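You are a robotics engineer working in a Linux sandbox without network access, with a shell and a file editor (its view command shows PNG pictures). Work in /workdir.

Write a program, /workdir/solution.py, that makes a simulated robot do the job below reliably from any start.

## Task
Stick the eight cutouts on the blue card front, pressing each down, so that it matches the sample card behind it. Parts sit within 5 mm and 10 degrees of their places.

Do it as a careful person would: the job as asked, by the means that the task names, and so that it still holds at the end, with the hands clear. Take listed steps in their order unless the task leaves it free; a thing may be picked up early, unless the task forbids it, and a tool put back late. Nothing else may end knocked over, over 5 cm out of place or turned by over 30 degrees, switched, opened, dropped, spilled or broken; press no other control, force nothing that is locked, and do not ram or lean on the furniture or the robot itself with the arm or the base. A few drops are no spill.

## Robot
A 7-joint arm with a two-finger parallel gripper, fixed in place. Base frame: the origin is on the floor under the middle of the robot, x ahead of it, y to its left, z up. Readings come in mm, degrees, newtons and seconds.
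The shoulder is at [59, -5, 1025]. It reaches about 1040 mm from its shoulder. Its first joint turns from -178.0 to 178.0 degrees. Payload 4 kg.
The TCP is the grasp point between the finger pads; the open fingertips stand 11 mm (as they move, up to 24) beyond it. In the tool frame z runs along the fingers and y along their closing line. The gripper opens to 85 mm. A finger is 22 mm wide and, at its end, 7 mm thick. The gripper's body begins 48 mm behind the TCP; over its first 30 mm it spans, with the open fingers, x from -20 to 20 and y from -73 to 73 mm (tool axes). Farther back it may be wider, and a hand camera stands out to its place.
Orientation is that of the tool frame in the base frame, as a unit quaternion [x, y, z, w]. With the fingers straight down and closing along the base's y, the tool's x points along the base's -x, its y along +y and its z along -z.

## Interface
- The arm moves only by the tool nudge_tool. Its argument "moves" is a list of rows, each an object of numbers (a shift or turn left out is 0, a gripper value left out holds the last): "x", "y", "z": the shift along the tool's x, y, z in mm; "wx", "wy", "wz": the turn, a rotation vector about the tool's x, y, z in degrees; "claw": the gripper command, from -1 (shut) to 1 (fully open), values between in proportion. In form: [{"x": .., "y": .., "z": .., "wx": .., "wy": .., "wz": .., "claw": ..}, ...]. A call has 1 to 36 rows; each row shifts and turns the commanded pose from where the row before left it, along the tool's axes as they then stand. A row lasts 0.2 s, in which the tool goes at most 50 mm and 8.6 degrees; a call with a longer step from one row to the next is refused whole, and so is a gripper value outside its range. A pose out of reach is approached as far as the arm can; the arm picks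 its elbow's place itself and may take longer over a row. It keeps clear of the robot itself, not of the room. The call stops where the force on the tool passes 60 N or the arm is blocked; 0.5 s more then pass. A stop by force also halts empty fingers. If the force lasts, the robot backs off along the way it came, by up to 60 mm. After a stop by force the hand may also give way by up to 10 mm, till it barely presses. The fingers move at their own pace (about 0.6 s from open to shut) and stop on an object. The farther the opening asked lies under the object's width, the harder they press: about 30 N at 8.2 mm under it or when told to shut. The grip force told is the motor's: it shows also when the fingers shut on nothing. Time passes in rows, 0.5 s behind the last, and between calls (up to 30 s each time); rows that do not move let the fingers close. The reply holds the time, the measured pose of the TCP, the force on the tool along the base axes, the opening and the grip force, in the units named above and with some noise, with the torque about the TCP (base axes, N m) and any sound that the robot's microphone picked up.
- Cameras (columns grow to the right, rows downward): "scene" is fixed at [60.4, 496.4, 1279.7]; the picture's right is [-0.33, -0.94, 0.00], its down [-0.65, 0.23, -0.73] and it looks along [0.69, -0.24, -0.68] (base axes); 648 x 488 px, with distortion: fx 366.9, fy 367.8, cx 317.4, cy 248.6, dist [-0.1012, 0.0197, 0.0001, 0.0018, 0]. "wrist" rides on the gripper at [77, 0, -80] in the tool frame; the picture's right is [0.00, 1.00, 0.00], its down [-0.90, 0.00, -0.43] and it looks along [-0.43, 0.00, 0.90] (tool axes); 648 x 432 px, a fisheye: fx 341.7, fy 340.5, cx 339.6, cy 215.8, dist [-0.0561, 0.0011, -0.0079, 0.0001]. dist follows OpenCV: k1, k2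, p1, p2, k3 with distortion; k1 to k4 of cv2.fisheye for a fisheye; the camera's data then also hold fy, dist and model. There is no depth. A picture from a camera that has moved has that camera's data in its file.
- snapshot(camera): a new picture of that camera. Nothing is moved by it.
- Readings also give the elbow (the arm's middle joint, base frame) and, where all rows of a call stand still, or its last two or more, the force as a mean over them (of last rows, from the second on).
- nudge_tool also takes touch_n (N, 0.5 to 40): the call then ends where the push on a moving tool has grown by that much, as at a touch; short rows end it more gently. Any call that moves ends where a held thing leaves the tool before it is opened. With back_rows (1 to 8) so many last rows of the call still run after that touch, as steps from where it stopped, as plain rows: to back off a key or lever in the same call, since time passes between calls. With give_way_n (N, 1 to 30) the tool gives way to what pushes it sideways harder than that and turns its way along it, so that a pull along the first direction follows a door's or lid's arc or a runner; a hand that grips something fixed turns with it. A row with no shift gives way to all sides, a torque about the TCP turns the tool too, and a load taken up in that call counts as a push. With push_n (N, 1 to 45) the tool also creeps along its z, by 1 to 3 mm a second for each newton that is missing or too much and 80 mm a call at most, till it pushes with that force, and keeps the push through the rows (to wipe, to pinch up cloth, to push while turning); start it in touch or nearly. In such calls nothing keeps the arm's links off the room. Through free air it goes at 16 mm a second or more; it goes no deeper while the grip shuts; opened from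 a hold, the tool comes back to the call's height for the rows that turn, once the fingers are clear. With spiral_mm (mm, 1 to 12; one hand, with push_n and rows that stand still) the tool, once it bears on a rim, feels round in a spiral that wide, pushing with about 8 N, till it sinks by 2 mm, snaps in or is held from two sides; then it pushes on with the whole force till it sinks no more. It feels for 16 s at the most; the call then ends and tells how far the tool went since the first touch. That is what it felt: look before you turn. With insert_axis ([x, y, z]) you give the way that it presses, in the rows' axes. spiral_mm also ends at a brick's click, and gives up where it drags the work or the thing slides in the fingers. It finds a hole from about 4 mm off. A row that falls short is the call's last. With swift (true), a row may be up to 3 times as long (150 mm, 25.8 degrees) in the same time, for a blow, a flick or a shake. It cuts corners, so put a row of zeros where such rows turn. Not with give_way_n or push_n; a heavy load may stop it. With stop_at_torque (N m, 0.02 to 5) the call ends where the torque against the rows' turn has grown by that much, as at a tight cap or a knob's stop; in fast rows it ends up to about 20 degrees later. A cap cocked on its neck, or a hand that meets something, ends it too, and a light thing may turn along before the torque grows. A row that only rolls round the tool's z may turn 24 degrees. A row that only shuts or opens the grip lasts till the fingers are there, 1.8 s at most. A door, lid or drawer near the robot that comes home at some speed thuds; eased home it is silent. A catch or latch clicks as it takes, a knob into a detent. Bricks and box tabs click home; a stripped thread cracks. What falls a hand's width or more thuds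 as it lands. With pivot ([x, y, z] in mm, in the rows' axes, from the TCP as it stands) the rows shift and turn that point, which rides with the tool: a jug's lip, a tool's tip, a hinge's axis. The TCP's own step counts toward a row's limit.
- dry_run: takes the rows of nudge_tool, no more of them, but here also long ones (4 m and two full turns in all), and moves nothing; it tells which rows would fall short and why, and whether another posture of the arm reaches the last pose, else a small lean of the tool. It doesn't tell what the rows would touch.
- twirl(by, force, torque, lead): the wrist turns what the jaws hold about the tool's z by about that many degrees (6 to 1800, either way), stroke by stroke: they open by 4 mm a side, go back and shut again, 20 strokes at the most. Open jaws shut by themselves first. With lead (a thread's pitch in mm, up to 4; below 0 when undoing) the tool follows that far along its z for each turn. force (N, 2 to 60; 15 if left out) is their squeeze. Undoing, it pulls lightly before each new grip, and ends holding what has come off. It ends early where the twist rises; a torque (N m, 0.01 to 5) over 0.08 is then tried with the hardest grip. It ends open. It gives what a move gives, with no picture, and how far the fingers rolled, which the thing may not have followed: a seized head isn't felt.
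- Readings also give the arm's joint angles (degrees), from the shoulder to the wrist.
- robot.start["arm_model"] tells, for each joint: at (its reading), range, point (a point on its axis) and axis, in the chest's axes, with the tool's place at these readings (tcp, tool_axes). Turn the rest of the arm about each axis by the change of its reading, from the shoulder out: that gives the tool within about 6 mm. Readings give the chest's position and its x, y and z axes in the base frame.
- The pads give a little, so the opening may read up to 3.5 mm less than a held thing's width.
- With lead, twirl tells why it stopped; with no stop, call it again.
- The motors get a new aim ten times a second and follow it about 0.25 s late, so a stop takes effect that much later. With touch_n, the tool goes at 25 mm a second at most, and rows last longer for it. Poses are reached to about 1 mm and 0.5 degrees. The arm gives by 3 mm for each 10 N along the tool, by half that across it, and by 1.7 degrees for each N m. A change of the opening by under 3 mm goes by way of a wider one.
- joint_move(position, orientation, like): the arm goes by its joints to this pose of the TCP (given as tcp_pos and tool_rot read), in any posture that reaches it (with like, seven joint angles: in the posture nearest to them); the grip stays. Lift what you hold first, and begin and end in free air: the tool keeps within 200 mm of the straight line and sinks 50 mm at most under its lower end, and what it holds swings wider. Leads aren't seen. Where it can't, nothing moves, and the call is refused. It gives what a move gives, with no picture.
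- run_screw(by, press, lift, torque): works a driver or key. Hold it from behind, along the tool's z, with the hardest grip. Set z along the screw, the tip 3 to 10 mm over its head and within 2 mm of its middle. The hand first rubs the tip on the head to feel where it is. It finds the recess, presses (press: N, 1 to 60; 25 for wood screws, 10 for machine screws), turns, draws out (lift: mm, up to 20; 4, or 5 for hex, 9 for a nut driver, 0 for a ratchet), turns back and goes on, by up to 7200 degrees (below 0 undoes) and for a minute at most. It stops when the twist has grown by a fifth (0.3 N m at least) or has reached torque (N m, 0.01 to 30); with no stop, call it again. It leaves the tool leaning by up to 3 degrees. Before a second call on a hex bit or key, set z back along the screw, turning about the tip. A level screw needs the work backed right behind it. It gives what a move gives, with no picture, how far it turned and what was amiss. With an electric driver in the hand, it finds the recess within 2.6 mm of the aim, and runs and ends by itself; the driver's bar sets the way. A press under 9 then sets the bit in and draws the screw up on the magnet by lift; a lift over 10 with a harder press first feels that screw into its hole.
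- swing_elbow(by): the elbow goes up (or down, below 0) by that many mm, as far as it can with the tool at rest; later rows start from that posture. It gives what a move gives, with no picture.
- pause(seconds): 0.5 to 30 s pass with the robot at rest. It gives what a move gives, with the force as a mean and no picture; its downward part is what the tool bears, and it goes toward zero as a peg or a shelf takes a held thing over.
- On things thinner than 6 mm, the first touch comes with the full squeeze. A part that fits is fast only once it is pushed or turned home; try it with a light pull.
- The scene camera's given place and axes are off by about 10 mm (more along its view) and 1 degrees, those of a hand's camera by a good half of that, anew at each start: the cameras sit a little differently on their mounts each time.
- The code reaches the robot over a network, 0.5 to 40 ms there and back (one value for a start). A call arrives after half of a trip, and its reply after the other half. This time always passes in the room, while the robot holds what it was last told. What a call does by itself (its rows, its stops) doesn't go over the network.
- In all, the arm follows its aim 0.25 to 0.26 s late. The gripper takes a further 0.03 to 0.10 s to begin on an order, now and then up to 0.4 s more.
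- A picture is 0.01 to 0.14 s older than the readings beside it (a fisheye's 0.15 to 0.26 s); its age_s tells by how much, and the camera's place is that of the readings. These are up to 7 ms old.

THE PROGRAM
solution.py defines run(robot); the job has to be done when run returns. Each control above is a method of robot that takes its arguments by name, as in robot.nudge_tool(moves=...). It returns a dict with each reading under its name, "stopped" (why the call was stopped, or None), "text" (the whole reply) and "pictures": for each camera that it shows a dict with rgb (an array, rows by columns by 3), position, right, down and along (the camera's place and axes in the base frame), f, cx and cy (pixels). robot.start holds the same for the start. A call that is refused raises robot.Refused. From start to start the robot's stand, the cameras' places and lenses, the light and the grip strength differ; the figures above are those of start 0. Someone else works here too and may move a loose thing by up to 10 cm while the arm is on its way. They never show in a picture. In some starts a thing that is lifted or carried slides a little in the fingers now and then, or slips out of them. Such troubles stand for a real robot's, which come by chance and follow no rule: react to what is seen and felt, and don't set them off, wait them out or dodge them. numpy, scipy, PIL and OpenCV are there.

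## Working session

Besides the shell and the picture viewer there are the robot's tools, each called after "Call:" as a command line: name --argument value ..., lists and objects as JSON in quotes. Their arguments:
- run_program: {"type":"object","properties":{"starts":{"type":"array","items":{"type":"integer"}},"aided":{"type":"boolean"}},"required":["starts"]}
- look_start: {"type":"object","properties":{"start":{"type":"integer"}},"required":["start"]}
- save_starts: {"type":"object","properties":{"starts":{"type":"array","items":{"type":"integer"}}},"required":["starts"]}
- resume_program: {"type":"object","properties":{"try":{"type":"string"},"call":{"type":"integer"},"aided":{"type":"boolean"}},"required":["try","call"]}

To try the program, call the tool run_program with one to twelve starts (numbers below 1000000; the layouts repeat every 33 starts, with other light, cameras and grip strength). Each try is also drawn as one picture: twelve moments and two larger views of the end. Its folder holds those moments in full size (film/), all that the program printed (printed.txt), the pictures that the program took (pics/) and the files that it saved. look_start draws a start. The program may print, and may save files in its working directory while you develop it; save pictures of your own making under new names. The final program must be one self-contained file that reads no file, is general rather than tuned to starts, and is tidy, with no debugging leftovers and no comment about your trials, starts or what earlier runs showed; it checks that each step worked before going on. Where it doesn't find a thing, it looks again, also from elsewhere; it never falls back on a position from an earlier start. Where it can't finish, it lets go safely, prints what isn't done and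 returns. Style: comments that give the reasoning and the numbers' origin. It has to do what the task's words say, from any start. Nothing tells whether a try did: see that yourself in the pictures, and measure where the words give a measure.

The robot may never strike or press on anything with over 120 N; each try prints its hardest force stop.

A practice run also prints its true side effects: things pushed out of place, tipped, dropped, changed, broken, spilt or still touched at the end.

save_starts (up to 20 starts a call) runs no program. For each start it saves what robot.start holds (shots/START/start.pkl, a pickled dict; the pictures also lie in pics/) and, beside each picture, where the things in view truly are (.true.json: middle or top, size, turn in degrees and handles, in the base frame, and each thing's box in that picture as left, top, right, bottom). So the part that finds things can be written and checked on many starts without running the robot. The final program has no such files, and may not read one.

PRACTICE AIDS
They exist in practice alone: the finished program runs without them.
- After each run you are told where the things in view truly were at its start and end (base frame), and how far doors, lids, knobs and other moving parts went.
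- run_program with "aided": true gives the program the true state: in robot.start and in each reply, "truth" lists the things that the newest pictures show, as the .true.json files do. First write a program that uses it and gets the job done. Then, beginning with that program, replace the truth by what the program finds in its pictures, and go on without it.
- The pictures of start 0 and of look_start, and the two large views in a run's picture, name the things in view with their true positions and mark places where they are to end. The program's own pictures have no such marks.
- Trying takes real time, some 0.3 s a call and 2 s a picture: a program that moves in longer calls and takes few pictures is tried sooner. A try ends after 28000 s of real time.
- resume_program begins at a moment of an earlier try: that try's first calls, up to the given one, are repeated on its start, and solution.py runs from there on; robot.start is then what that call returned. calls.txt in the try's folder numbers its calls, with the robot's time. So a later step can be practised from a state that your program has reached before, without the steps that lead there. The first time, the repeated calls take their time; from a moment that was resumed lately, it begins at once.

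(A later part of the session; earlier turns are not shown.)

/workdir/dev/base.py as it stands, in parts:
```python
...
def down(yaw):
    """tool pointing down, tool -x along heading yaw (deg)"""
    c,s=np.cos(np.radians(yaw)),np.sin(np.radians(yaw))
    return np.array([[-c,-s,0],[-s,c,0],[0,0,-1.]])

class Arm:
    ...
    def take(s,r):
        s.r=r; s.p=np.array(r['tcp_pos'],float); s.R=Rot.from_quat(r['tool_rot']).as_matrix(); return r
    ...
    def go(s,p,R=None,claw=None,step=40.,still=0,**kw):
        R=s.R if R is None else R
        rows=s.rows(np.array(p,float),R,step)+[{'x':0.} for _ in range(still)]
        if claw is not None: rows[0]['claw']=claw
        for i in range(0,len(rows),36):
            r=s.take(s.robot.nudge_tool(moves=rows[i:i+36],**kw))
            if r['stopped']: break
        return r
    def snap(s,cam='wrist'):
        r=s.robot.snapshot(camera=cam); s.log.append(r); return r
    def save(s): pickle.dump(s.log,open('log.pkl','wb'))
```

View /workdir/pics/a.png

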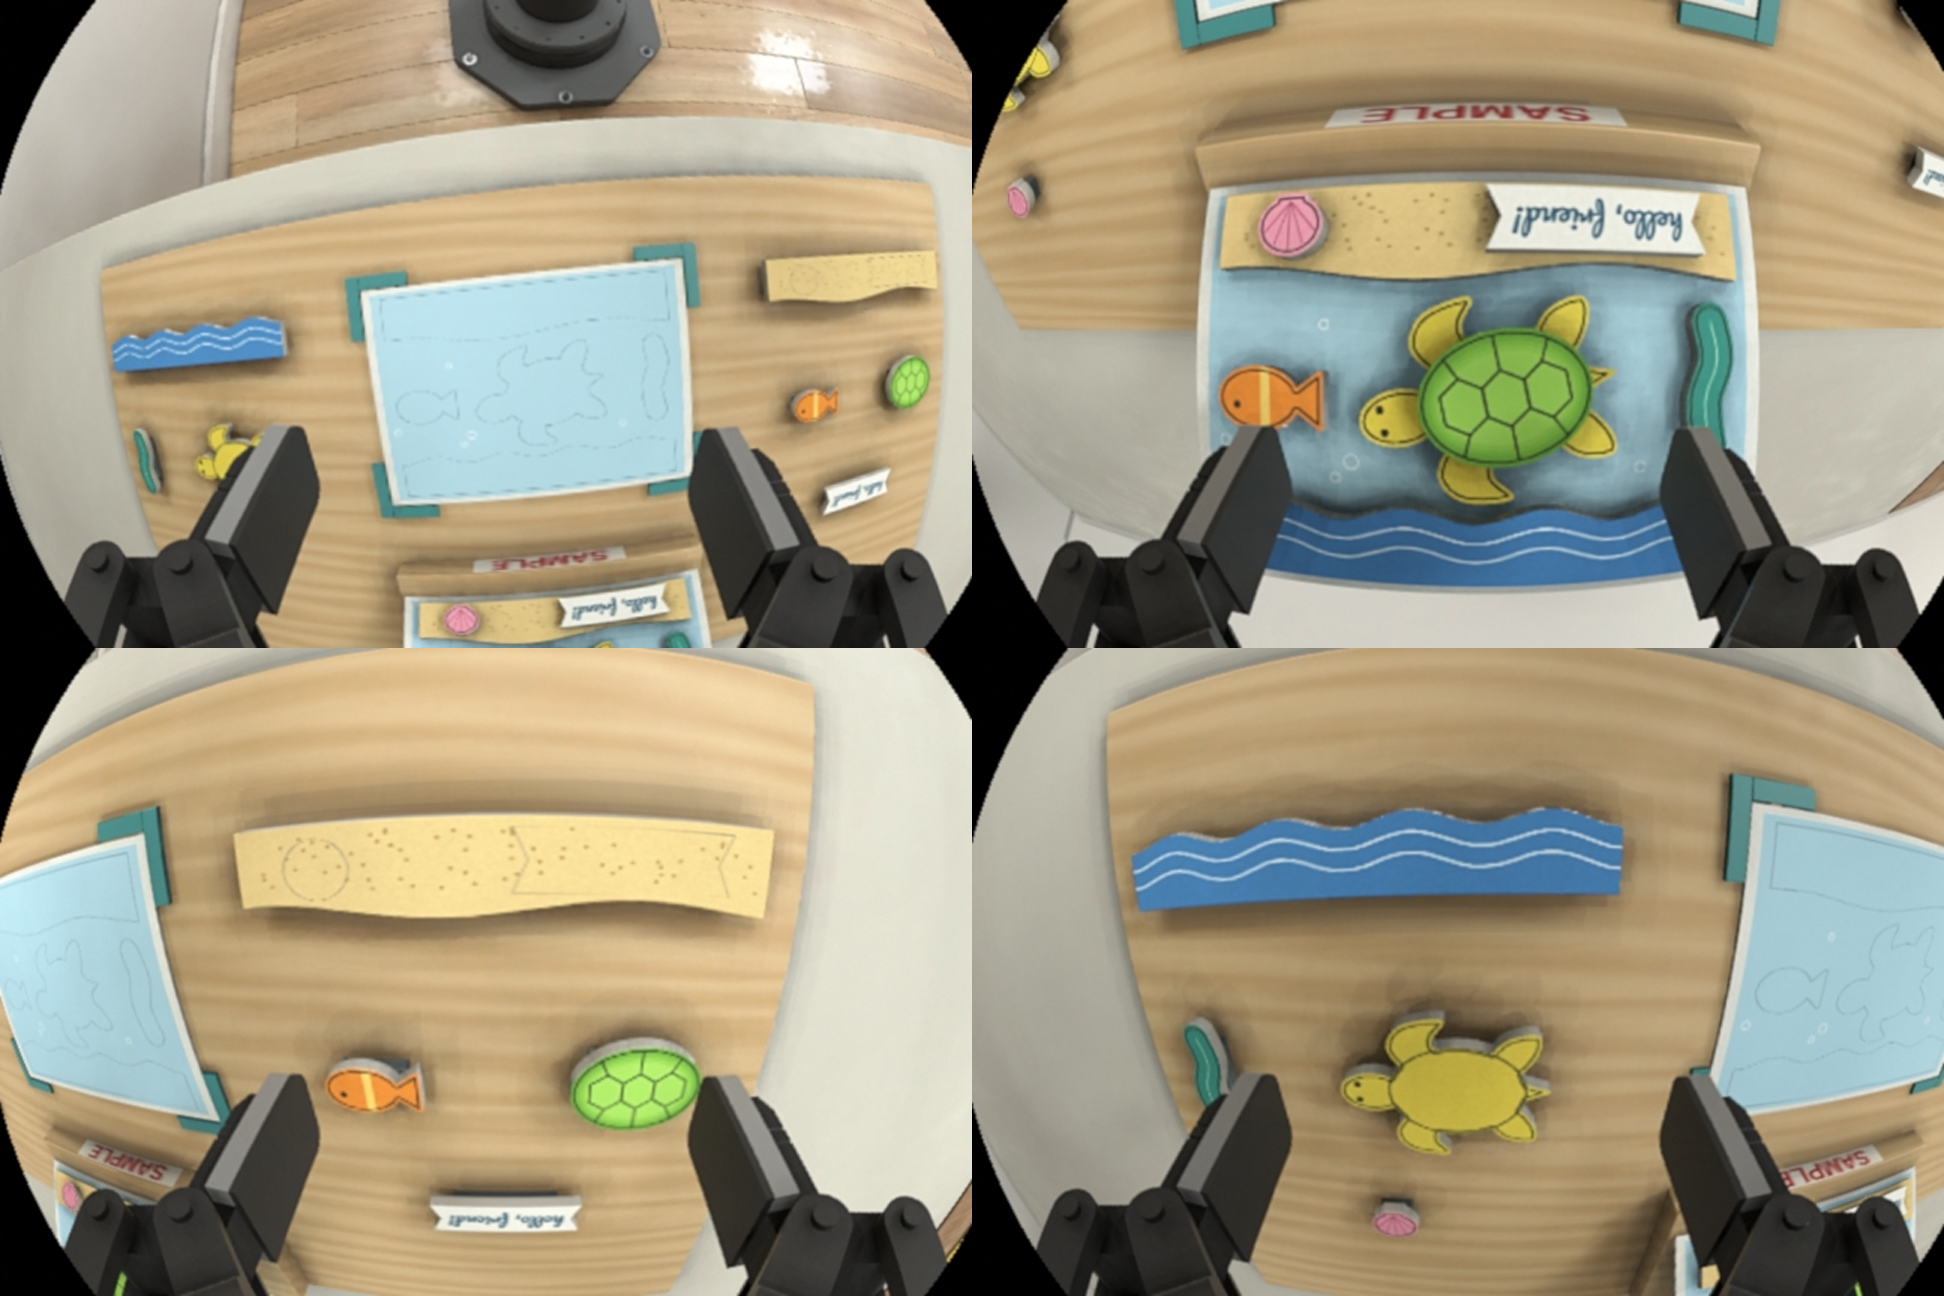

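```bash
cd /workdir; cat > dev/kin.py <<'E'
import numpy as np, pickle
from scipy.spatial.transform import Rotation as Rot
class Kin:
    def __init__(s,start):
        m=start['arm_model']; A=np.array(start['chest axes']).T; o=np.array(start['chest position'])
        s.q0=np.array(m['at']); s.lim=np.array(m['range']); s.pt=np.array(m['point'])@A.T+o; s.ax=np.array(m['axis'])@A.T
        s.ax/=np.linalg.norm(s.ax,axis=1)[:,None]
        s.p=A@np.array(m['tcp'])+o; s.R=A@np.array(m['tool_axes']).T
    def fk(s,q):
        R=np.eye(3); t=np.zeros(3); P=[];X=[]
        for i in range(7):
            P.append(R@s.pt[i]+t); X.append(R@s.ax[i])
            Ri=Rot.from_rotvec(s.ax[i]*np.radians(q[i]-s.q0[i])).as_matrix()
            t=R@(s.pt[i]-Ri@s.pt[i])+t; R=R@Ri
        return R@s.p+t,R@s.R,np.array(P),np.array(X)
E
python3 - <<'E'
import sys,re; sys.path.insert(0,'/workdir/dev')
from kin import *
s=pickle.load(open('/workdir/shots/0/start.pkl','rb')); k=Kin(s)
t=open('/workdir/runs/004_start0/printed.txt').read()
for p,q in zip(re.findall(r'tcp_pos: (\[.*?\])',t),re.findall(r'joint angles: (\[.*?\])',t)):
    print(np.round(k.fk(eval(q))[0]-eval(p),1),q)
print(np.round(k.fk(np.zeros(7))[2],1),k.fk(np.zeros(7))[0]); print(np.round(k.fk(np.zeros(7))[3],2))
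for i in range(40):
    s=pickle.load(open(f'/workdir/shots/{i}/start.pkl','rb')); w=s['pictures']['wrist']
    R=Rot.from_quat(s['tool_rot']).as_matrix()
    print(i,s['joint angles'],np.round(R.T@(w['position']-s['tcp_pos']),1),np.round(R.T@w['along'],3),w['f'],w['cx'],w['cy'],w['dist'])
E
```

```text
[ 0.1 -0.   0.4] [31.6, 61.1, -23.7, 23.4, 20.6, 117.2, 175.2]
[-0.1  0.7  0.6] [31.8, 64.1, -28.9, 21.0, 25.8, 117.6, 175.3]
[-0.3  0.4 -0.2] [31.7, 69.1, -39.7, 18.5, 36.4, 117.4, 175.2]
[-0.3  0.5  0.2] [20.7, 58.2, -44.1, 54.6, 40.1, 64.3, 167.8]
[-0.4  0.2  0.3] [21.2, 61.5, -42.9, 55.1, 42.6, 55.6, 166.7]
[-0.   0.1 -0.4] [29.2, 70.1, -65.3, 22.6, 60.3, 99.2, 175.1]
[-0.2 -0.2 -0.8] [37.8, 76.5, -105.3, 12.2, 101.8, 111.4, 174.9]
[-0.2  0.5 -0.1] [40.0, 77.2, -104.3, 10.6, 101.4, 111.7, 174.4]
[ 0.6 -0.2 -0.2] [30.8, 83.6, -96.6, 64.5, 86.5, 98.9, 128.8]
[ 0.2 -0.3  0.3] [54.8, 79.8, -90.0, 3.0, 85.7, 115.6, 166.2]
[-0.3  0.4  0.1] [49.1, 79.6, -88.7, 4.9, 84.7, 116.8, 170.1]
[ 0.2 -0.1 -0.4] [49.3, 79.9, -87.6, 1.6, 85.4, 117.2, 173.6]
[ 0.2 -0.   0.6] [3.2, 83.7, -97.3, 45.6, 90.3, 101.8, 175.4]
[[ 6.0000e+01  0.0000e+00  8.9650e+02]
 [ 6.0000e+01 -5.3000e+00  1.0249e+03]
 [ 6.0000e+01 -1.1800e+01  1.2353e+03]
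 [ 6.0000e+01 -5.4000e+00  1.4457e+03]
 [ 6.0000e+01  1.0000e+00  1.6541e+03]
 [ 6.0000e+01  1.2000e+00  1.7600e+03]
 [ 6.0000e+01  1.4000e+00  1.9275e+03]] [5.99892509e+01 1.39409817e+00 2.06950706e+03]
[[ 0.  0.  1.]
 [ 0.  1.  0.]
 [-0. -0. -1.]
 [ 0.  1. -0.]
 [-0. -0. -1.]
 [-0.  1. -0.]
 [ 0.  0. -1.]]
0 [-7.1, 22.4, -43.7, 93.0, 16.2, 71.1, 140.3] [ 76.8   1.  -80.7] [-0.431 -0.001  0.902] 341.7 339.6 215.8 [-0.0561  0.0011 -0.0079  0.0001]
1 [60.0, 16.6, -2.1, 84.3, 0.6, 79.1, 117.9] [ 76.7   1.1 -80.4] [-0.43   0.     0.903] 341.7 339.6 215.8 [-0.0561  0.0011 -0.0079  0.0001]
2 [46.1, 14.8, -2.8, 83.5, 0.7, 81.8, 131.1] [ 77.4   0.9 -80.5] [-0.429 -0.     0.903] 341.7 339.6 215.8 [-0.0561  0.0011 -0.0079  0.0001]
3 [23.0, 29.8, 44.5, 82.8, -21.1, 75.9, -157.2] [ 78.2  -0.1 -80.7] [-0.43  -0.     0.903] 341.7 339.6 215.8 [-0.0561  0.0011 -0.0079  0.0001]
4 [51.1, 14.9, -1.6, 81.2, 0.4, 83.8, 127.3] [ 77.9   0.1 -80.9] [-0.429  0.     0.903] 341.7 339.6 215.8 [-0.0561  0.0011 -0.0079  0.0001]
5 [49.7, 23.4, -6.4, 81.4, 2.6, 75.2, 123.8] [ 76.2   0.8 -80.7] [-0.431  0.     0.902] 341.7 339.6 215.8 [-0.0561  0.0011 -0.0079  0.0001]
6 [77.1, 19.0, -4.3, 80.4, 1.4, 80.7, 98.5] [ 76.4   0.5 -80.4] [-0.431  0.     0.902] 341.7 339.6 215.8 [-0.0561  0.0011 -0.0079  0.0001]
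7 [65.2, 19.4, -0.4, 85.4, 0.1, 75.2, 114.4] [ 77.6   0.3 -80.9] [-0.431 -0.     0.902] 341.7 339.6 215.8 [-0.0561  0.0011 -0.0079  0.0001]
8 [75.7, 17.2, 6.2, 79.7, -1.8, 83.2, 110.5] [ 77.3   0.7 -80.7] [-0.431  0.002  0.903] 341.7 339.6 215.8 [-0.0561  0.0011 -0.0079  0.0001]
9 [75.6, 17.2, 6.2, 79.8, -1.8, 83.1, 110.5] [ 76.8  -0.7 -80.4] [-0.432  0.     0.902] 341.7 339.6 215.8 [-0.0561  0.0011 -0.0079  0.0001]
10 [23.1, 26.6, -18.1, 70.7, 8.0, 83.9, 139.8] [ 77.8  -0.1 -80.8] [-0.431 -0.001  0.902] 341.7 339.6 215.8 [-0.0561  0.0011 -0.0079  0.0001]
11 [73.8, 18.0, 1.8, 83.4, -0.6, 78.6, 108.0] [ 77.9   0.  -80.5] [-0.431  0.     0.902] 341.7 339.6 215.8 [-0.0561  0.0011 -0.0079  0.0001]
12 [87.4, 20.7, -1.4, 83.2, 0.5, 76.1, 91.3] [ 76.9  -1.  -80.6] [-0.43  -0.001  0.903] 341.7 339.6 215.8 [-0.0561  0.0011 -0.0079  0.0001]
13 [18.9, 19.6, 52.9, 92.1, -16.0, 76.3, -143.8] [ 75.8  -0.2 -80.8] [-0.429 -0.002  0.903] 341.7 339.6 215.8 [-0.0561  0.0011 -0.0079  0.0001]
14 [17.8, 10.0, -21.8, 90.8, 3.8, 79.9, 140.0] [ 76.1  -0.6 -80.6] [-0.432  0.     0.902] 341.7 339.6 215.8 [-0.0561  0.0011 -0.0079  0.0001]
15 [66.1, 13.9, -0.1, 91.0, 0.0, 75.1, 113.7] [ 79.9  -1.1 -79.2] [-0.429  0.     0.903] 341.7 339.6 215.8 [-0.0561  0.0011 -0.0079  0.0001]
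16 [70.3, 16.4, -0.1, 89.8, 0.0, 73.8, 109.6] [ 78.    0.1 -80.4] [-0.43   0.001  0.903] 341.7 339.6 215.8 [-0.0561  0.0011 -0.0079  0.0001]
17 [39.4, 16.0, -5.3, 91.5, 1.5, 72.6, 135.0] [ 76.8  -0.9 -80.4] [-0.43   0.001  0.903] 341.7 339.6 215.8 [-0.0561  0.0011 -0.0079  0.0001]
18 [31.4, 25.4, 3.8, 75.0, -1.7, 79.6, 152.3] [ 76.2   0.8 -80.6] [-0.429  0.002  0.903] 341.7 339.6 215.8 [-0.0561  0.0011 -0.0079  0.0001]
19 [-51.4, 36.7, -92.8, 86.1, 36.8, 94.7, 141.5] [ 77.5   0.8 -80.8] [-0.432  0.     0.902] 341.7 339.6 215.8 [-0.0561  0.0011 -0.0079  0.0001]
20 [85.7, 20.7, -2.5, 83.6, 0.9, 75.6, 91.8] [ 77.1   0.8 -80.3] [-0.43   0.     0.903] 341.7 339.6 215.8 [-0.0561  0.0011 -0.0079  0.0001]
21 [55.7, 17.9, 0.1, 80.5, 0.0, 81.6, 124.4] [ 78.    0.5 -80.6] [-0.43   0.     0.903] 341.7 339.6 215.8 [-0.0561  0.0011 -0.0079  0.0001]
22 [127.7, -48.7, 76.3, 92.6, 47.6, 98.5, 131.1] [ 76.5  -0.8 -80.3] [-0.431  0.     0.902] 341.7 339.6 215.8 [-0.0561  0.0011 -0.0079  0.0001]
23 [14.8, 14.5, 34.7, 93.0, -8.5, 75.1, -158.8] [ 77.9   0.5 -80.6] [-0.43  -0.     0.903] 341.7 339.6 215.8 [-0.0561  0.0011 -0.0079  0.0001]
24 [58.4, 16.5, -2.5, 84.8, 0.7, 78.8, 119.1] [ 77.1  -1.  -80.5] [-0.431 -0.     0.902] 341.7 339.6 215.8 [-0.0561  0.0011 -0.0079  0.0001]
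25 [-25.3, 35.7, -53.6, 80.4, 28.7, 78.1, 151.1] [ 76.1  -0.5 -80.6] [-0.431  0.     0.902] 341.7 339.6 215.8 [-0.0561  0.0011 -0.0079  0.0001]
26 [-30.4, 25.7, -70.8, 82.7, 24.2, 88.4, 140.8] [ 77.9   0.2 -80.4] [-0.43   0.     0.903] 341.7 339.6 215.8 [-0.0561  0.0011 -0.0079  0.0001]
27 [-45.2, 32.9, -83.3, 83.7, 32.6, 91.6, 144.2] [ 77.3  -0.7 -80.4] [-0.431 -0.001  0.902] 341.7 339.6 215.8 [-0.0561  0.0011 -0.0079  0.0001]
28 [-22.0, 37.0, -54.7, 81.9, 30.3, 76.6, 145.8] [ 75.8   0.3 -80.4] [-0.431  0.     0.902] 341.7 339.6 215.8 [-0.0561  0.0011 -0.0079  0.0001]
29 [49.9, 14.9, -0.9, 82.7, 0.2, 82.4, 129.2] [ 76.3   0.  -80.3] [-0.431  0.     0.902] 341.7 339.6 215.8 [-0.0561  0.0011 -0.0079  0.0001]
30 [84.3, 7.6, -0.6, 91.4, 0.1, 81.0, 95.1] [ 77.4   0.7 -80.6] [-0.43  -0.001  0.903] 341.7 339.6 215.8 [-0.0561  0.0011 -0.0079  0.0001]
31 [119.7, -42.5, 81.6, 89.1, 42.3, 96.3, 144.6] [ 76.7   0.7 -80.5] [-0.43   0.001  0.903] 341.7 339.6 215.8 [-0.0561  0.0011 -0.0079  0.0001]
32 [54.8, 25.2, -0.2, 85.4, 0.1, 69.3, 124.9] [ 76.4   0.7 -80.6] [-0.431 -0.002  0.902] 341.7 339.6 215.8 [-0.0561  0.0011 -0.0079  0.0001]
33 [-4.3, 23.6, -41.0, 85.2, 15.7, 77.0, 142.1] [ 76.4  -1.  -80.8] [-0.43   0.001  0.903] 341.7 339.6 215.8 [-0.0561  0.0011 -0.0079  0.0001]
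34 [-23.1, 20.7, -52.6, 96.9, 17.3, 70.9, 146.5] [ 77.   -0.5 -80.7] [-0.429  0.001  0.903] 341.7 339.6 215.8 [-0.0561  0.0011 -0.0079  0.0001]
35 [26.6, 26.9, -13.7, 80.6, 6.4, 73.2, 139.3] [ 76.4   0.5 -80.5] [-0.432 -0.003  0.902] 341.7 339.6 215.8 [-0.0561  0.0011 -0.0079  0.0001]
36 [-14.5, 20.2, -43.8, 94.6, 14.6, 71.1, 147.7] [ 76.9  -0.8 -80.8] [-0.43  -0.001  0.903] 341.7 339.6 215.8 [-0.0561  0.0011 -0.0079  0.0001]
37 [55.9, 15.5, -3.0, 86.7, 0.8, 77.9, 121.1] [ 76.    0.7 -80.6] [-0.432 -0.     0.902] 341.7 339.6 215.8 [-0.0561  0.0011 -0.0079  0.0001]
38 [62.8, 16.8, -0.8, 84.3, 0.2, 79.0, 116.5] [ 76.6  -0.5 -80.6] [-0.431  0.002  0.902] 341.7 339.6 215.8 [-0.0561  0.0011 -0.0079  0.0001]
39 [-33.6, 23.0, -64.4, 84.0, 20.7, 85.9, 149.5] [ 77.4   0.5 -80.5] [-0.43  -0.001  0.903] 341.7 339.6 215.8 [-0.0561  0.0011 -0.0079  0.0001]
```

```bash
cd /workdir; python3 - <<'E'
s=open('dev/base.py').read()
s=s.replace("r=s.robot.snapshot(camera=cam); s.log.append(r); return r","r=s.robot.snapshot(camera=cam); s.log.append(dict(r,p=s.p,R=s.R,w=s.r['gripper_width'])); return r")
s+='''
U=np.array([1,-1,0])/2**.5; V=np.array([1,1,0])/2**.5; Z=np.array([0,0,1.])
def card_centre(start):
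    T={t['name']:t for t in start['truth']}
    c=(np.array(T['wave cutout']['centre'])+np.array(T['sand bank cutout']['centre']))/2+45*V; c[2]=751
    return c
def home(a,c):
    p=c+200*Z-50*U; az=np.degrees(np.arctan2(p[1],p[0]-60))
    r=a.take(a.robot.joint_move(position=list(p),orientation=list(Rot.from_matrix(down(-45)).as_quat()),like=[az,35,0,70,0,75,180-az-45]))
    print(r['text'])
'''
open('dev/base.py','w').write(s)
E
cat dev/base.py > solution.py; cat >> solution.py <<'E'
def run(robot):
    a=Arm(robot); c=card_centre(robot.start); home(a,c)
    def look(u,v,h,yaw,tilt=0,roll=0,snap=True):
        R=Rot.from_rotvec(U*np.radians(roll)).as_matrix()@down(yaw)@Rot.from_euler('y',tilt,degrees=True).as_matrix()
        p=c+u*U+v*V+h*Z-R@np.array([77,0,-80.])
        r=a.go(p,R,still=2)
        print(u,v,h,yaw,np.round(a.p-p,1),r['joint angles'],'SHORT' if 'out of reach' in r['text'] else '')
        if snap: a.snap()
    look(-100,0,300,-45)
    look(-100,0,220,-45)
    look(-60,0,150,-45)
    look(-70,-20,125,-45)
    look(-20,-20,125,-45)
    look(-20,20,125,-45)
    look(-40,0,190,-45,0,45)
    look(-40,40,160,-45,0,50)
    look(-10,50,160,-45,0,50)
    look(-70,50,160,-45,0,50)
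    look(-60,-40,200,-10)
    look(-60,20,200,-90)
    look(0,60,200,-135)
    look(60,20,200,-180)
    look(60,0,150,-225)
    look(60,0,220,-225,0,0)
    look(-60,0,220,-135,snap=False)
    look(-250,20,200,-45)
    for u,v in ((-250,-45),(-290,30),(-200,30),(-245,100)): look(u,v,120,-45)
    look(-250,20,260,-45,snap=False)
    look(-100,0,260,-45,snap=False)
    look(150,0,220,-45,-10)
    for u,v in ((170,-45),(150,35),(220,35),(160,90)): look(u,v,120,-45,-15)
    look(150,0,220,-45,-10,snap=False)
    look(-200,0,220,-45,snap=False)
    for w in (85,70,57,45,36,28,20,10,0,0):
        a.go(c-122*U+40*Z,down(-45),claw=w/42.5-1,still=4)
        r=a.go(c-122*U+0*Z,down(-45),step=2,touch_n=3)
        print('w',w,r['gripper_width'],r['tcp_pos'],r['ft_force'],r['stopped'])
        r=a.take(robot.pause(seconds=.5)); print('   ',r['tcp_pos'],r['ft_force'])
    print(r['text'])
    a.go(c-122*U+40*Z); a.go(c+40*Z)
    r=a.go(c,down(-45),step=2,touch_n=3); print(r['text'])
    r=a.take(robot.nudge_tool(moves=[{'x':0}]*8,push_n=12)); print(r['text'])
    a.go(c+60*Z)
    a.save()
E
```

```text
(no output)
```

Call:
run_program --starts '[3]' --aided true

```text
start 3: the program ran to its end; ended at 134 s after 93 calls; force stops 0; side effects: none; picture: runs/005_start3/film.png
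truly, at the start (base frame, mm): sand bank cutout middle [290.0, 410.0, 759.0], turned -45.0 degrees; wave cutout middle [594.0, 106.0, 759.0], turned -45.0 degrees; turtle body cutout middle [632.0, 181.0, 759.0], turned -45.0 degrees; seaweed cutout middle [696.0, 116.0, 759.0], turned -45.0 degrees; fish cutout middle [374.0, 432.0, 759.0], turned -45.0 degrees; turtle shell cutout middle [311.0, 495.0, 759.0], turned -45.0 degrees; greeting cutout middle [392.0, 513.0, 759.0], turned -45.0 degrees; seashell cutout middle [703.0, 215.0, 759.0], turned -45.0 degrees; blue card front middle [474.0, 290.0, 750.0], turned -45.0 degrees; card project board middle [509.0, 325.0, 748.0], turned -45.0 degrees
truly, at the end (base frame, mm): sand bank cutout middle [290.0, 410.0, 759.0], turned -45.0 degrees; wave cutout middle [594.0, 106.0, 759.0], turned -45.0 degrees; turtle body cutout middle [632.0, 181.0, 759.0], turned -45.0 degrees; seaweed cutout middle [696.0, 116.0, 759.0], turned -45.0 degrees; fish cutout middle [374.0, 432.0, 759.0], turned -45.0 degrees; turtle shell cutout middle [311.0, 495.0, 759.0], turned -45.0 degrees; greeting cutout middle [392.0, 513.0, 759.0], turned -45.0 degrees; seashell cutout middle [703.0, 215.0, 759.0], turned -45.0 degrees; blue card front middle [474.0, 290.0, 750.0], turned -45.0 degrees; card project board middle [509.0, 325.0, 748.0], turned -45.0 degrees; sample card middle [583.0, 399.0, 807.0], turned -45.0 degrees
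on the row's line, as far along as the tool got
    [387.8, 376.5, 772.9] [-0.8, 0.4, 0.4]
w 20 20.4 [388.3, 375.7, 773.0] [-0.6, -0.1, 0.7] stopped in row 11: the force on the tool changed by as much as was asked; the commanded pose now lies on the row's line, as far along as the tool got
    [387.3, 376.4, 773.0] [0.1, -0.1, 0.0]
w 10 10.1 [387.5, 375.3, 773.2] [0.4, -0.3, 0.4] stopped in row 11: the force on the tool changed by as much as was asked; the commanded pose now lies on the row's line, as far along as the tool got
    [386.7, 375.9, 773.3] [-0.7, -1.4, -0.4]
w 0 0.0 [388.3, 375.4, 772.9] [-0.2, -0.9, 0.1] stopped in row 12: the force on the tool changed by as much as was asked; the commanded pose now lies on the row's line, as far along as the tool got
    [388.3, 375.3, 772.9] [-0.3, -0.4, -0.8]
w 0 0.0 [387.2, 376.0, 772.9] [-0.4, -0.2, 0.8] stopped in row 12: the force on the tool changed by as much as was asked; the commanded pose now lies on the row's line, as far along as the tool got
    [387.2, 376.0, 772.9] [-0.5, -0.3, -0.4]
time: 126.0
tcp_pos: [387.2, 376.0, 772.9]
tool_rot: [0.383, 0.924, -0.001, -0.001]
ft_force: [-0.5, -0.3, -0.4]
mean force: [-0.13, -0.06, 0.02]
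moment: [0.0, -0.02, 0.02]
gripper_width: 0.0
finger_force: 32.6
joint angles: [45.1, 45.2, -5.8, 94.8, 6.2, 40.5, 81.1]
elbow: [277.3, 208.1, 1323.7]
chest position: [0.0, 0.0, 1024.9]
chest axes: [[1.0, 0.0, 0.0], [0.0, 1.0, 0.0], [0.0, 0.0, 1.0]]
time: 130.8
tcp_pos: [474.9, 289.6, 774.9]
tool_rot: [0.383, 0.924, 0.0, 0.001]
ft_force: [-0.7, -1.6, 0.4]
moment: [0.04, -0.01, 0.02]
gripper_width: 0.0
finger_force: 34.3
joint angles: [30.1, 45.7, -7.6, 93.4, 8.4, 41.4, 93.2]
elbow: [323.1, 145.9, 1319.7]
joints allow a turn about the tool's z of: [330.0, -120.0]
chest position: [0.0, 0.0, 1024.9]
chest axes: [[1.0, 0.0, 0.0], [0.0, 1.0, 0.0], [0.0, 0.0, 1.0]]
stopped in row 11: the force on the tool changed by as much as was asked; the commanded pose now lies on the row's line, as far along as the tool got
time: 132.9
tcp_pos: [475.0, 289.8, 774.6]
tool_rot: [0.384, 0.923, 0.003, 0.003]
ft_force: [-1.3, -2.2, 11.6]
mean force: [-1.35, -1.48, 10.86]
moment: [-0.06, 0.05, -0.01]
gripper_width: 0.0
finger_force: 34.2
joint angles: [30.2, 45.6, -7.6, 93.7, 8.6, 40.8, 93.0]
elbow: [319.7, 145.9, 1319.9]
joints allow a turn about the tool's z of: [330.0, -120.0]
chest position: [-0.2, -0.1, 1024.9]
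chest axes: [[1.0, 0.0, 0.0002], [0.0, 1.0, 0.0002], [-0.0002, -0.0002, 1.0]]
```

```bash
cd /workdir; cut -c1-110 runs/005_start3/printed.txt | head -62; python3 - <<'E'
import pickle,cv2,numpy as np
L=pickle.load(open('runs/005_start3/log.pkl','rb'))
print(L[0]['text'],L[0]['taken'])
ims=[cv2.resize(r['pictures']['wrist']['rgb'][...,::-1],None,fx=.6,fy=.6,interpolation=cv2.INTER_AREA) for r in L]
while len(ims)%5: ims.append(ims[0]*0)
cv2.imwrite('pics/a.png',np.vstack([np.hstack(ims[i:i+5]) for i in range(0,len(ims),5)]))
for r in L[::3]:
    w=r['pictures']['wrist']; print(np.round(r['R'].T@(w['position']-r['p']),2),np.round(r['R'].T@w['along'],4),np.round(r['R'].T@w['right'],4))
E
```

```text
time: 13.3
tcp_pos: [438.2, 325.2, 951.1]
tool_rot: [0.384, 0.923, 0.001, -0.002]
ft_force: [0.4, -0.3, 0.6]
moment: [-0.05, 0.0, 0.04]
gripper_width: 85.2
finger_force: 0.0
joint angles: [37.8, 30.4, -4.2, 83.6, 2.1, 66.1, 92.6]
elbow: [232.2, 125.7, 1388.1]
chest position: [0.0, 0.0, 1024.9]
chest axes: [[1.0, 0.0, 0.0], [0.0, 1.0, 0.0], [0.0, 0.0, 1.0]]
-100 0 300 -45 [ 0.1 -0.8 -0.5] [35.0, 29.6, -4.1, 81.2, 2.4, 69.2, 95.9] 
-100 0 220 -45 [0.1 1.3 0.8] [35.7, 34.7, -2.8, 88.1, 1.6, 57.4, 95.9] 
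-60 0 150 -45 [-0.1 -0.8 -0.2] [31.3, 41.2, -2.8, 91.3, 2.9, 47.8, 99.4] 
-70 -20 125 -45 [0.9 1.2 0.2] [31.4, 41.7, -3.4, 96.5, 3.1, 42.1, 99.0] 
-20 -20 125 -45 [ 0.4  0.4 -0.6] [26.0, 42.7, -3.6, 94.4, 4.2, 42.9, 103.5] 
-20 20 125 -45 [-0.9  0.4  0.1] [27.7, 46.3, -2.8, 85.7, 2.6, 48.1, 103.4] 
-40 0 190 -45 [-0.3 -3.3  0.8] [2.8, 34.9, -29.2, 122.1, 1.3, -16.2, 112.4] 
-40 40 160 -45 [ 0.7 -0.6 -0.9] [4.9, 43.9, -29.4, 118.1, 1.0, -24.6, 115.8] 
-10 50 160 -45 [-0.1  1.4  1. ] [1.7, 45.1, -30.2, 114.3, 4.0, -20.9, 115.2] 
-70 50 160 -45 [-0.8 -0.6 -0.6] [12.2, 43.0, -25.9, 118.3, -2.9, -26.6, 114.7] 
-60 -40 200 -10 [-0.6  0.8  0.8] [25.8, 37.8, -14.2, 87.9, 10.1, 55.4, 127.1] 
-60 20 200 -90 [ 0.1  0.6 -1.2] [39.4, 32.8, 6.8, 96.6, -4.7, 51.0, 59.3] 
0 60 200 -135 [-0.2 -0.5 -0.3] [47.0, 35.2, 19.5, 93.4, -13.6, 53.8, 22.3] 
60 20 200 -180 [-0.1 -0.3 -0.3] [53.1, 34.8, 30.3, 97.2, -21.2, 53.6, -14.4] 
60 0 150 -225 [ 0.6 -0.1  0.1] [61.2, 45.4, 40.3, 93.5, -34.0, 54.1, -54.0] 
60 0 220 -225 [-0.9  0.6  1.5] [62.6, 39.4, 43.1, 89.2, -29.0, 63.3, -57.8] 
-60 0 220 -135 [ 0.8 -1.5 -1.2] [55.8, 26.0, 21.1, 106.0, -12.4, 49.7, 16.4] 
-250 20 200 -45 [-0.   0.4 -0.3] [52.1, 38.9, -3.8, 84.5, 3.1, 56.9, 78.1] 
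-250 -45 120 -45 [-0.2  0.3  1.8] [53.5, 39.4, -2.8, 102.7, 2.5, 37.7, 77.7] 
-290 30 120 -45 [ 1.1  0.7 -0.7] [56.7, 47.4, -2.7, 84.6, 3.0, 48.0, 74.6] 
-200 30 120 -45 [ 1.2  1.1 -0.1] [46.0, 46.1, -4.2, 87.6, 3.9, 46.3, 83.2] 
-245 100 120 -45 [-1.9 -1.1 -0.8] [51.4, 54.1, -2.6, 69.3, 2.6, 57.1, 80.5] 
-250 20 260 -45 [-0.1 -2.7  0. ] [51.3, 34.3, -4.8, 80.8, 3.1, 64.8, 78.4] 
-100 0 260 -45 [ 0.5  2.5 -2.5] [35.3, 32.4, -3.5, 84.6, 1.8, 63.3, 95.9] 
150 0 220 -45 [-0.5 -0.9  2.8] [17.0, 41.5, 2.0, 72.3, 8.3, 61.4, 116.0] 
170 -45 120 -45 [1.5 2.2 0.6] [17.8, 44.7, 6.5, 87.5, 12.4, 40.7, 112.4] 
150 35 120 -45 [-0.5 -0.5 -3.4] [22.5, 51.5, 5.7, 73.0, 12.0, 49.8, 108.8] 
220 35 120 -45 [0.3 0.1 0.3] [15.6, 55.4, 4.2, 63.2, 11.7, 54.1, 115.2] 
160 90 120 -45 [-0.9 -0.5 -0.1] [23.2, 58.2, 5.8, 57.0, 10.3, 59.0, 109.6] 
150 0 220 -45 [ 0.5 -0.4  1.7] [16.9, 41.7, 1.8, 72.0, 8.5, 61.7, 115.7] 
-200 0 220 -45 [-0.3  1.  -0.3] [47.2, 34.3, -2.7, 89.0, 1.7, 56.7, 84.2] 
w 85 85.2 [388.8, 375.0, 759.8] [0.2, -0.1, 1.0] stopped in row 18: the force on the tool changed by as much a
    [388.8, 375.0, 759.9] [0.2, 0.4, -0.1]
w 70 70.4 [386.9, 377.2, 765.4] [-0.1, -0.5, 0.1] stopped in row 15: the force on the tool changed by as much 
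    [386.9, 377.2, 765.4] [-0.2, -0.5, 0.4]
w 57 57.2 [388.4, 376.3, 768.5] [0.0, 0.3, 0.0] stopped in row 13: the force on the tool changed by as much as
    [387.8, 375.5, 768.6] [0.6, 0.3, -0.4]
w 45 45.3 [387.6, 376.6, 771.0] [-1.1, 0.0, 1.0] stopped in row 12: the force on the tool changed by as much a
    [387.6, 376.6, 771.0] [0.2, 0.2, 0.4]
w 36 36.4 [388.0, 375.6, 772.0] [-0.8, 0.0, 0.3] stopped in row 12: the force on the tool changed by as much a
    [388.0, 375.6, 772.0] [-0.2, -0.3, 0.8]
w 28 28.6 [387.8, 376.5, 772.8] [-0.2, -0.5, 1.7] stopped in row 11: the force on the tool changed by as much 
    [387.8, 376.5, 772.9] [-0.8, 0.4, 0.4]
w 20 20.4 [388.3, 375.7, 773.0] [-0.6, -0.1, 0.7] stopped in row 11: the force on the tool changed by as much 
    [387.3, 376.4, 773.0] [0.1, -0.1, 0.0]
w 10 10.1 [387.5, 375.3, 773.2] [0.4, -0.3, 0.4] stopped in row 11: the force on the tool changed by as much a
    [386.7, 375.9, 773.3] [-0.7, -1.4, -0.4]
w 0 0.0 [388.3, 375.4, 772.9] [-0.2, -0.9, 0.1] stopped in row 12: the force on the tool changed by as much as
    [388.3, 375.3, 772.9] [-0.3, -0.4, -0.8]
w 0 0.0 [387.2, 376.0, 772.9] [-0.4, -0.2, 0.8] stopped in row 12: the force on the tool changed by as much as
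    [387.2, 376.0, 772.9] [-0.5, -0.3, -0.4]
taken 
[ 77.76  -0.78 -80.93] [-4.296e-01 -6.000e-04  9.031e-01] [3.e-04 1.e+00 9.e-04]
[ 77.59  -0.88 -80.71] [-4.304e-01  5.000e-04  9.026e-01] [ 0.0011  0.9999 -0.    ]
[ 77.32  -0.15 -81.27] [-4.296e-01  5.000e-04  9.030e-01] [0.001 1.    0.   ]
[ 77.46  -0.24 -80.84] [-0.4291  0.0011  0.9032] [ 1.3e-03  1.0e+00 -6.0e-04]
[ 75.95  -0.73 -80.96] [-4.310e-01 -1.000e-04  9.023e-01] [1.2e-03 1.0e+00 5.0e-04]
[ 76.27   1.04 -81.02] [-4.306e-01 -4.000e-04  9.026e-01] [3.e-04 1.e+00 7.e-04]
[ 77.49  -1.12 -80.89] [-0.4306  0.001   0.9025] [ 4.e-04  1.e+00 -1.e-03]
[ 77.25  -1.04 -80.9 ] [-0.4291  0.0013  0.9033] [ 5.0e-04  1.0e+00 -1.1e-03]
[ 77.14  -1.07 -80.79] [-4.312e-01 -5.000e-04  9.022e-01] [-6.e-04  1.e+00  3.e-04]
```

View /workdir/pics/a.png

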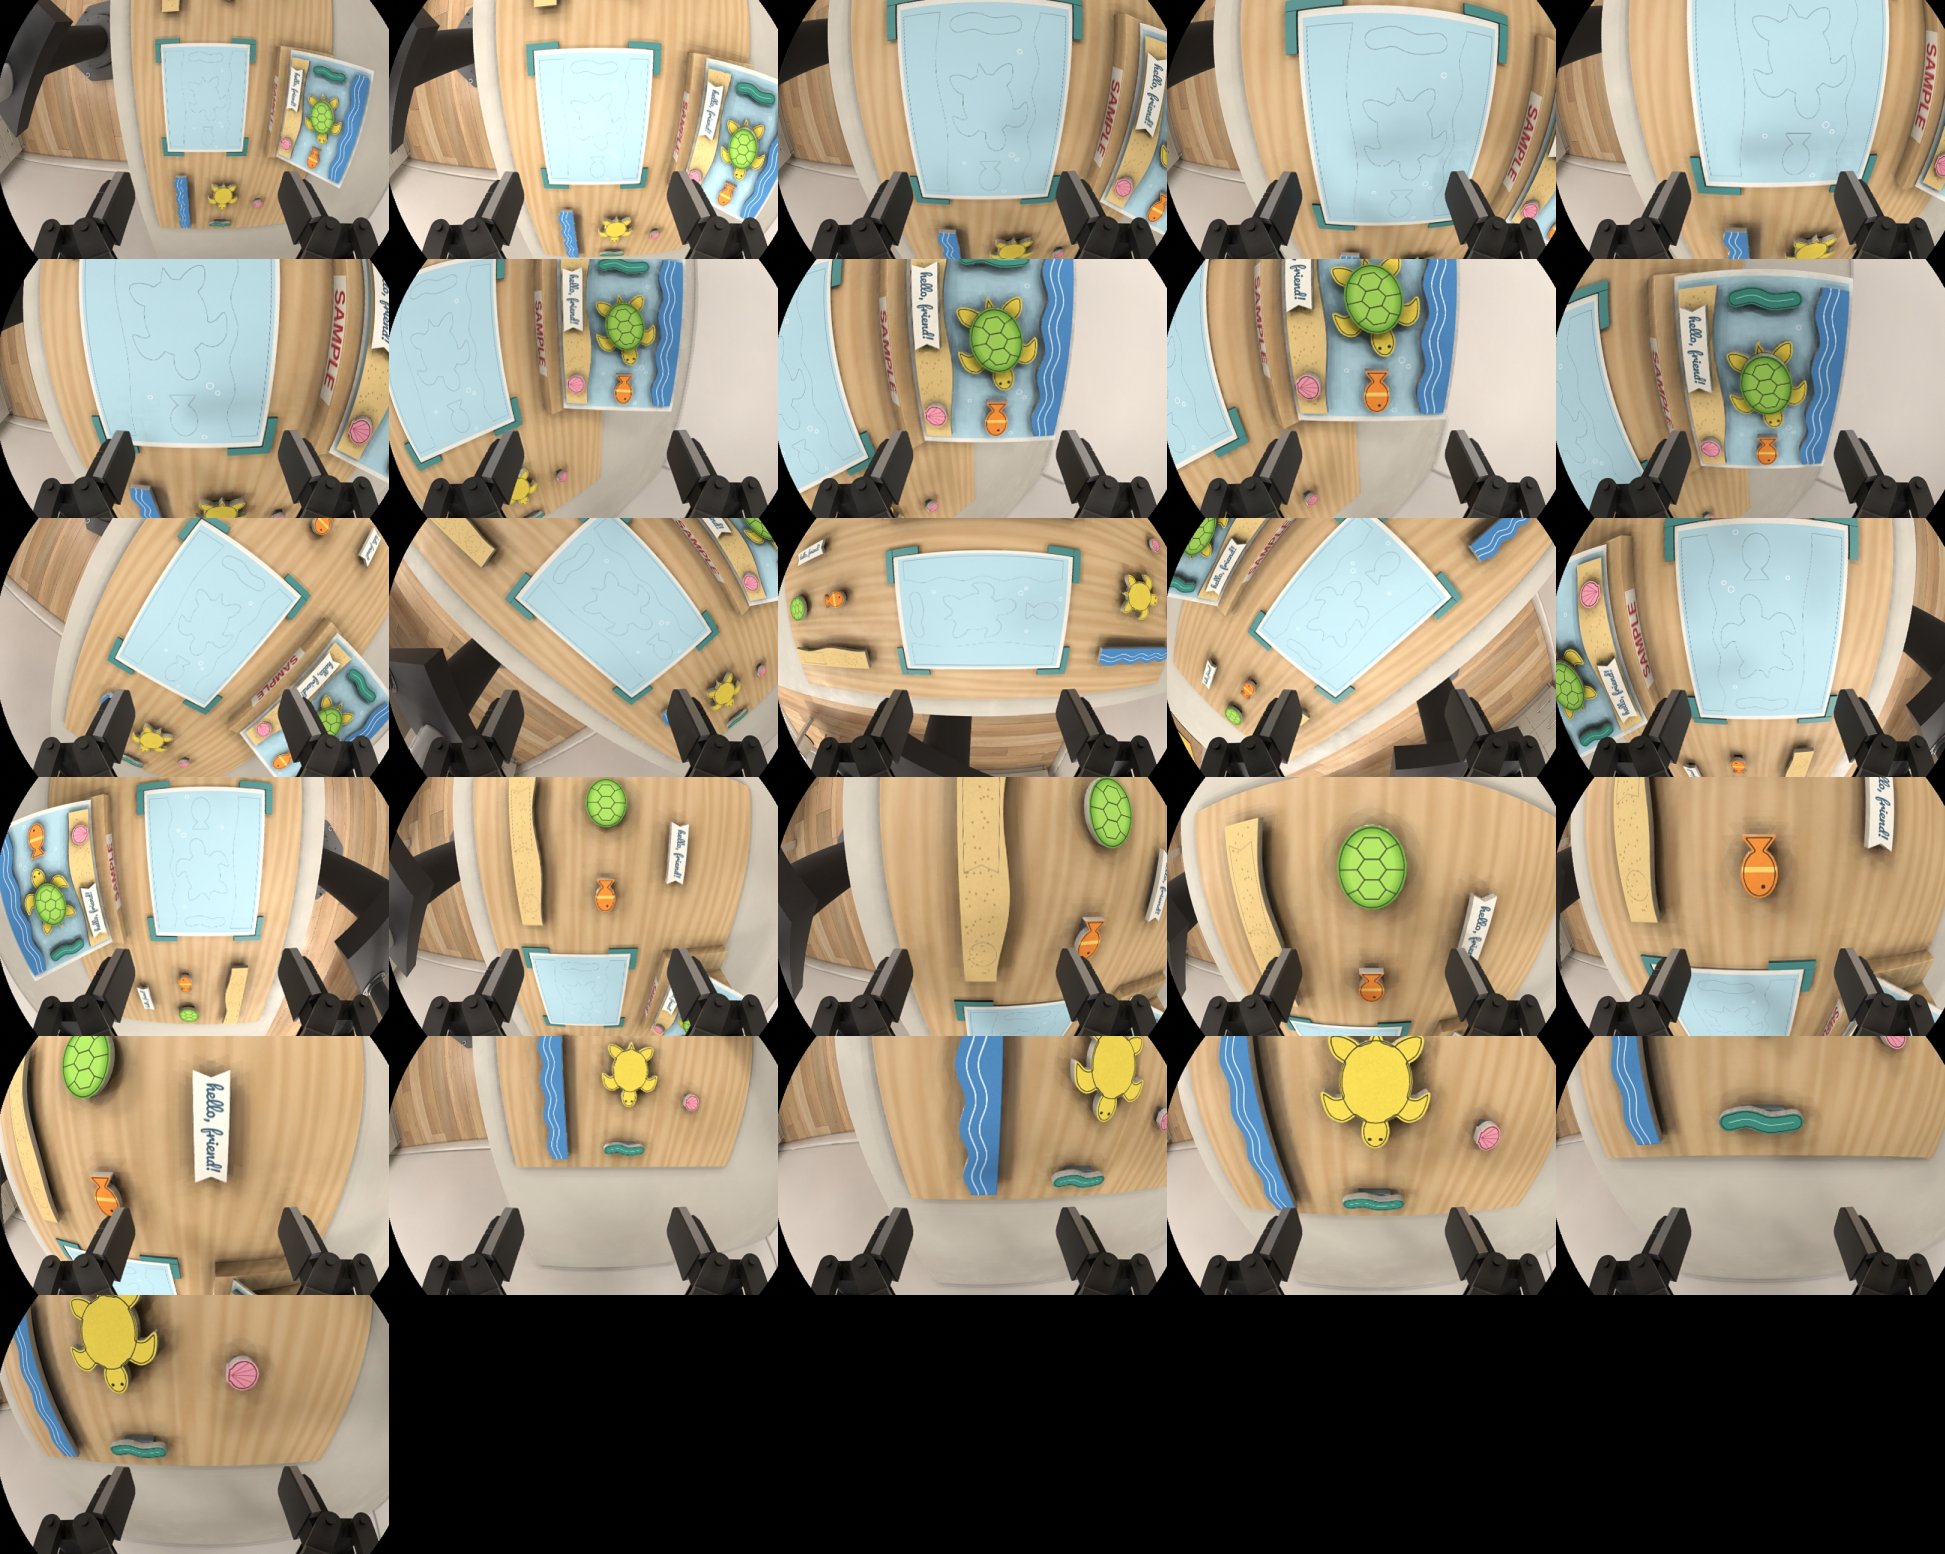

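```bash
cd /workdir; cat > dev/cam.py <<'E'
import numpy as np, cv2, pickle
from scipy.spatial.transform import Rotation as Rot
from scipy.optimize import least_squares
from scipy.ndimage import map_coordinates, gaussian_filter1d
U=np.array([1,-1,0])/2**.5; V=np.array([1,1,0])/2**.5; Z=np.array([0,0,1.])
def proj(w,P,cal=np.zeros(6),shift=0):
    A=np.array([w['right'],w['down'],w['along']]).T; A=Rot.from_matrix(A).as_matrix()
    o=w['position']+A@cal[:3]+shift; A=A@Rot.from_rotvec(np.radians(cal[3:6])).as_matrix()
    c=(P-o)@A; r=np.hypot(c[...,0],c[...,1])+1e-9; t=np.arctan2(r,c[...,2]); k=w['dist']
    td=t*(1+t**2*(k[0]+t**2*(k[1]+t**2*(k[2]+t**2*k[3]))))
    return np.stack([w['f']*td*c[...,0]/r+w['cx'],w['fy']*td*c[...,1]/r+w['cy']],-1)
def samp(im,uv):
    return cv2.remap(im,uv[...,0].astype(np.float32),uv[...,1].astype(np.float32),cv2.INTER_CUBIC)
def rect(w,o,a,b,ur,vr,s,cal,shift=0):
    uu,vv=np.meshgrid(np.arange(ur[0]*s,ur[1]*s+1)/s,np.arange(vr[1]*s,vr[0]*s-1,-1)/s)
    return samp(w['rgb'],proj(w,o+uu[...,None]*a+vv[...,None]*b,cal,shift))
E
cat > dev/ba.py <<'E'
import sys; sys.path.insert(0,'/workdir/dev')
from cam import *
L=pickle.load(open('/workdir/runs/005_start3/log.pkl','rb'))
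c0=np.array([473.8,290.1,751.])
views=[0,1,2,3,4,5,10,11,12,13,14,15]
def model(hu,hv):
    P=[];N=[]
    for s in (-1,1):
        for t in np.arange(-62,63,4): P.append((t,s*hv));N.append((0,s))
        for t in np.arange(-38,39,4): P.append((s*hu,t));N.append((s,0))
    return np.array(P,float),np.array(N,float)
def world(P,x):
    a=np.radians(-45+x[3]); u=np.array([np.cos(a),np.sin(a),0]); v=np.array([-np.sin(a),np.cos(a),0])
    return c0+x[:3]+P[...,:1]*u+P[...,1:]*v
x=np.zeros(12); x[10:]=89,63.5
for it,rng in enumerate((12,6,3,3)):
    P,N=model(*x[10:12]); obs=[]
    for i in views:
        w=L[i]['pictures']['wrist']; t=np.arange(-rng,rng+.01,.2)
        uv=proj(w,world(P[:,None]+t[None,:,None]*N[:,None],x),x[4:10])
        pr=samp(w['rgb'].astype(np.float32),uv)[...,2]
        g=-gaussian_filter1d(pr,2,axis=1,order=1); j=g.argmax(1)
        ok=(g.max(1)>2)&(j>0)&(j<len(t)-1)&(uv[...,0].min(1)>2)&(uv[...,0].max(1)<645)&(uv[...,1].min(1)>2)&(uv[...,1].max(1)<429)&(pr.min(1)>55)
        k=np.where(ok)[0]; j=j[k]; d=(g[k,j-1]-g[k,j+1])/(2*(g[k,j-1]-2*g[k,j]+g[k,j+1]))
        e=proj(w,world(P[k]+(t[j]+.2*d)[:,None]*N[k],x),x[4:10])
        tg=proj(w,world(P[k]+.1*N[k][:,::-1],x),x[4:10])-proj(w,world(P[k],x),x[4:10]); n=tg[:,::-1]*[1,-1]; n/=np.linalg.norm(n,axis=1)[:,None]
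        obs.append((w,k,e,n))
    def res(x,free=False):
        P,N=model(*x[10:12]); out=[]
        for m,(w,k,e,n) in enumerate(obs):
            sh=x[12+3*m:15+3*m] if free else 0
            out.append(((proj(w,world(P[k],x),x[4:10],sh)-e)*n).sum(1))
        return out
    x=least_squares(lambda x:np.concatenate(res(x)+[[x[2]*20]]),x,loss='soft_l1',f_scale=.5).x
    print(np.round(x,2),[round(float(np.median(abs(r))),2) for r in res(x)])
y=least_squares(lambda y:np.concatenate(res(y,True)+[[y[2]*20],y[12:]*.7]),np.r_[x,np.zeros(3*len(views))],loss='soft_l1',f_scale=.5).x
print(np.round(y[:12],2),[round(float(np.median(abs(r))),2) for r in res(y,True)])
for m,i in enumerate(views):
    p=L[i]['p']; rad=np.r_[p[:2]-[60,0],0]; rad/=np.linalg.norm(rad); tan=np.cross(Z,rad); sh=y[12+3*m:15+3*m]
    d=L[i]['pictures']['wrist']['position']-p-L[i]['R']@np.array([77,0,-80.7])
    print(i,'shift rad,tan,z',np.round([sh@rad,sh@tan,sh[2]],2),' cam-tcp',np.round([d@rad,d@tan,d[2]],2))
pickle.dump((c0,y,views),open('/workdir/dev/ba3.pkl','wb'))
E
python3 dev/ba.py
```

```text
[-1.31 -0.39 -0.   -0.1  -1.25 -2.6   8.13 -0.69 -0.21  0.28 88.87 63.34] [0.18, 0.24, 0.25, 0.22, 0.11, 0.2, 0.29, 0.5, 0.22, 0.14, 0.19, 0.25]
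[-1.3  -0.4  -0.   -0.11 -1.25 -2.64  8.09 -0.7  -0.22  0.31 88.88 63.35] [0.17, 0.26, 0.22, 0.26, 0.14, 0.15, 0.28, 0.53, 0.24, 0.16, 0.2, 0.24]
[-1.3  -0.4  -0.   -0.11 -1.25 -2.64  8.09 -0.71 -0.22  0.31 88.88 63.35] [0.17, 0.26, 0.21, 0.25, 0.14, 0.15, 0.29, 0.52, 0.24, 0.16, 0.2, 0.24]
[-1.3  -0.4  -0.   -0.11 -1.24 -2.64  8.08 -0.71 -0.22  0.31 88.88 63.35] [0.18, 0.25, 0.21, 0.24, 0.14, 0.15, 0.29, 0.52, 0.23, 0.16, 0.21, 0.23]
[-1.330e+00 -4.100e-01 -0.000e+00 -5.000e-02 -1.120e+00 -2.040e+00
  8.070e+00 -5.500e-01 -2.500e-01  2.500e-01  8.885e+01  6.337e+01] [0.13, 0.14, 0.07, 0.07, 0.07, 0.09, 0.06, 0.06, 0.15, 0.06, 0.09, 0.12]
0 shift rad,tan,z [ 0.22 -0.41  0.16]  cam-tcp [-0.87  0.65  0.23]
1 shift rad,tan,z [-0.07 -0.07 -0.49]  cam-tcp [-0.85  0.41  0.12]
2 shift rad,tan,z [-0.16 -0.06 -0.22]  cam-tcp [-0.96  0.17 -0.04]
3 shift rad,tan,z [-0.23  0.13 -0.11]  cam-tcp [-0.98  0.4   0.02]
4 shift rad,tan,z [ 0.02  0.06 -0.15]  cam-tcp [-1.15  0.09  0.09]
5 shift rad,tan,z [-0.2   0.6  -0.15]  cam-tcp [-1.11  0.22  0.06]
10 shift rad,tan,z [ 0.16 -0.27  0.21]  cam-tcp [-1.22  0.67 -0.09]
11 shift rad,tan,z [ 0.49 -0.06  0.43]  cam-tcp [-0.98  0.55 -0.19]
12 shift rad,tan,z [-0.11  0.11  0.19]  cam-tcp [-1.16  0.53  0.26]
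13 shift rad,tan,z [-0.16 -0.08  0.03]  cam-tcp [-1.02  0.64  0.  ]
14 shift rad,tan,z [-0.16 -0.06  0.08]  cam-tcp [-0.96  0.57  0.1 ]
15 shift rad,tan,z [ 0.19  0.09 -0.02]  cam-tcp [-1.13  0.58  0.32]
```

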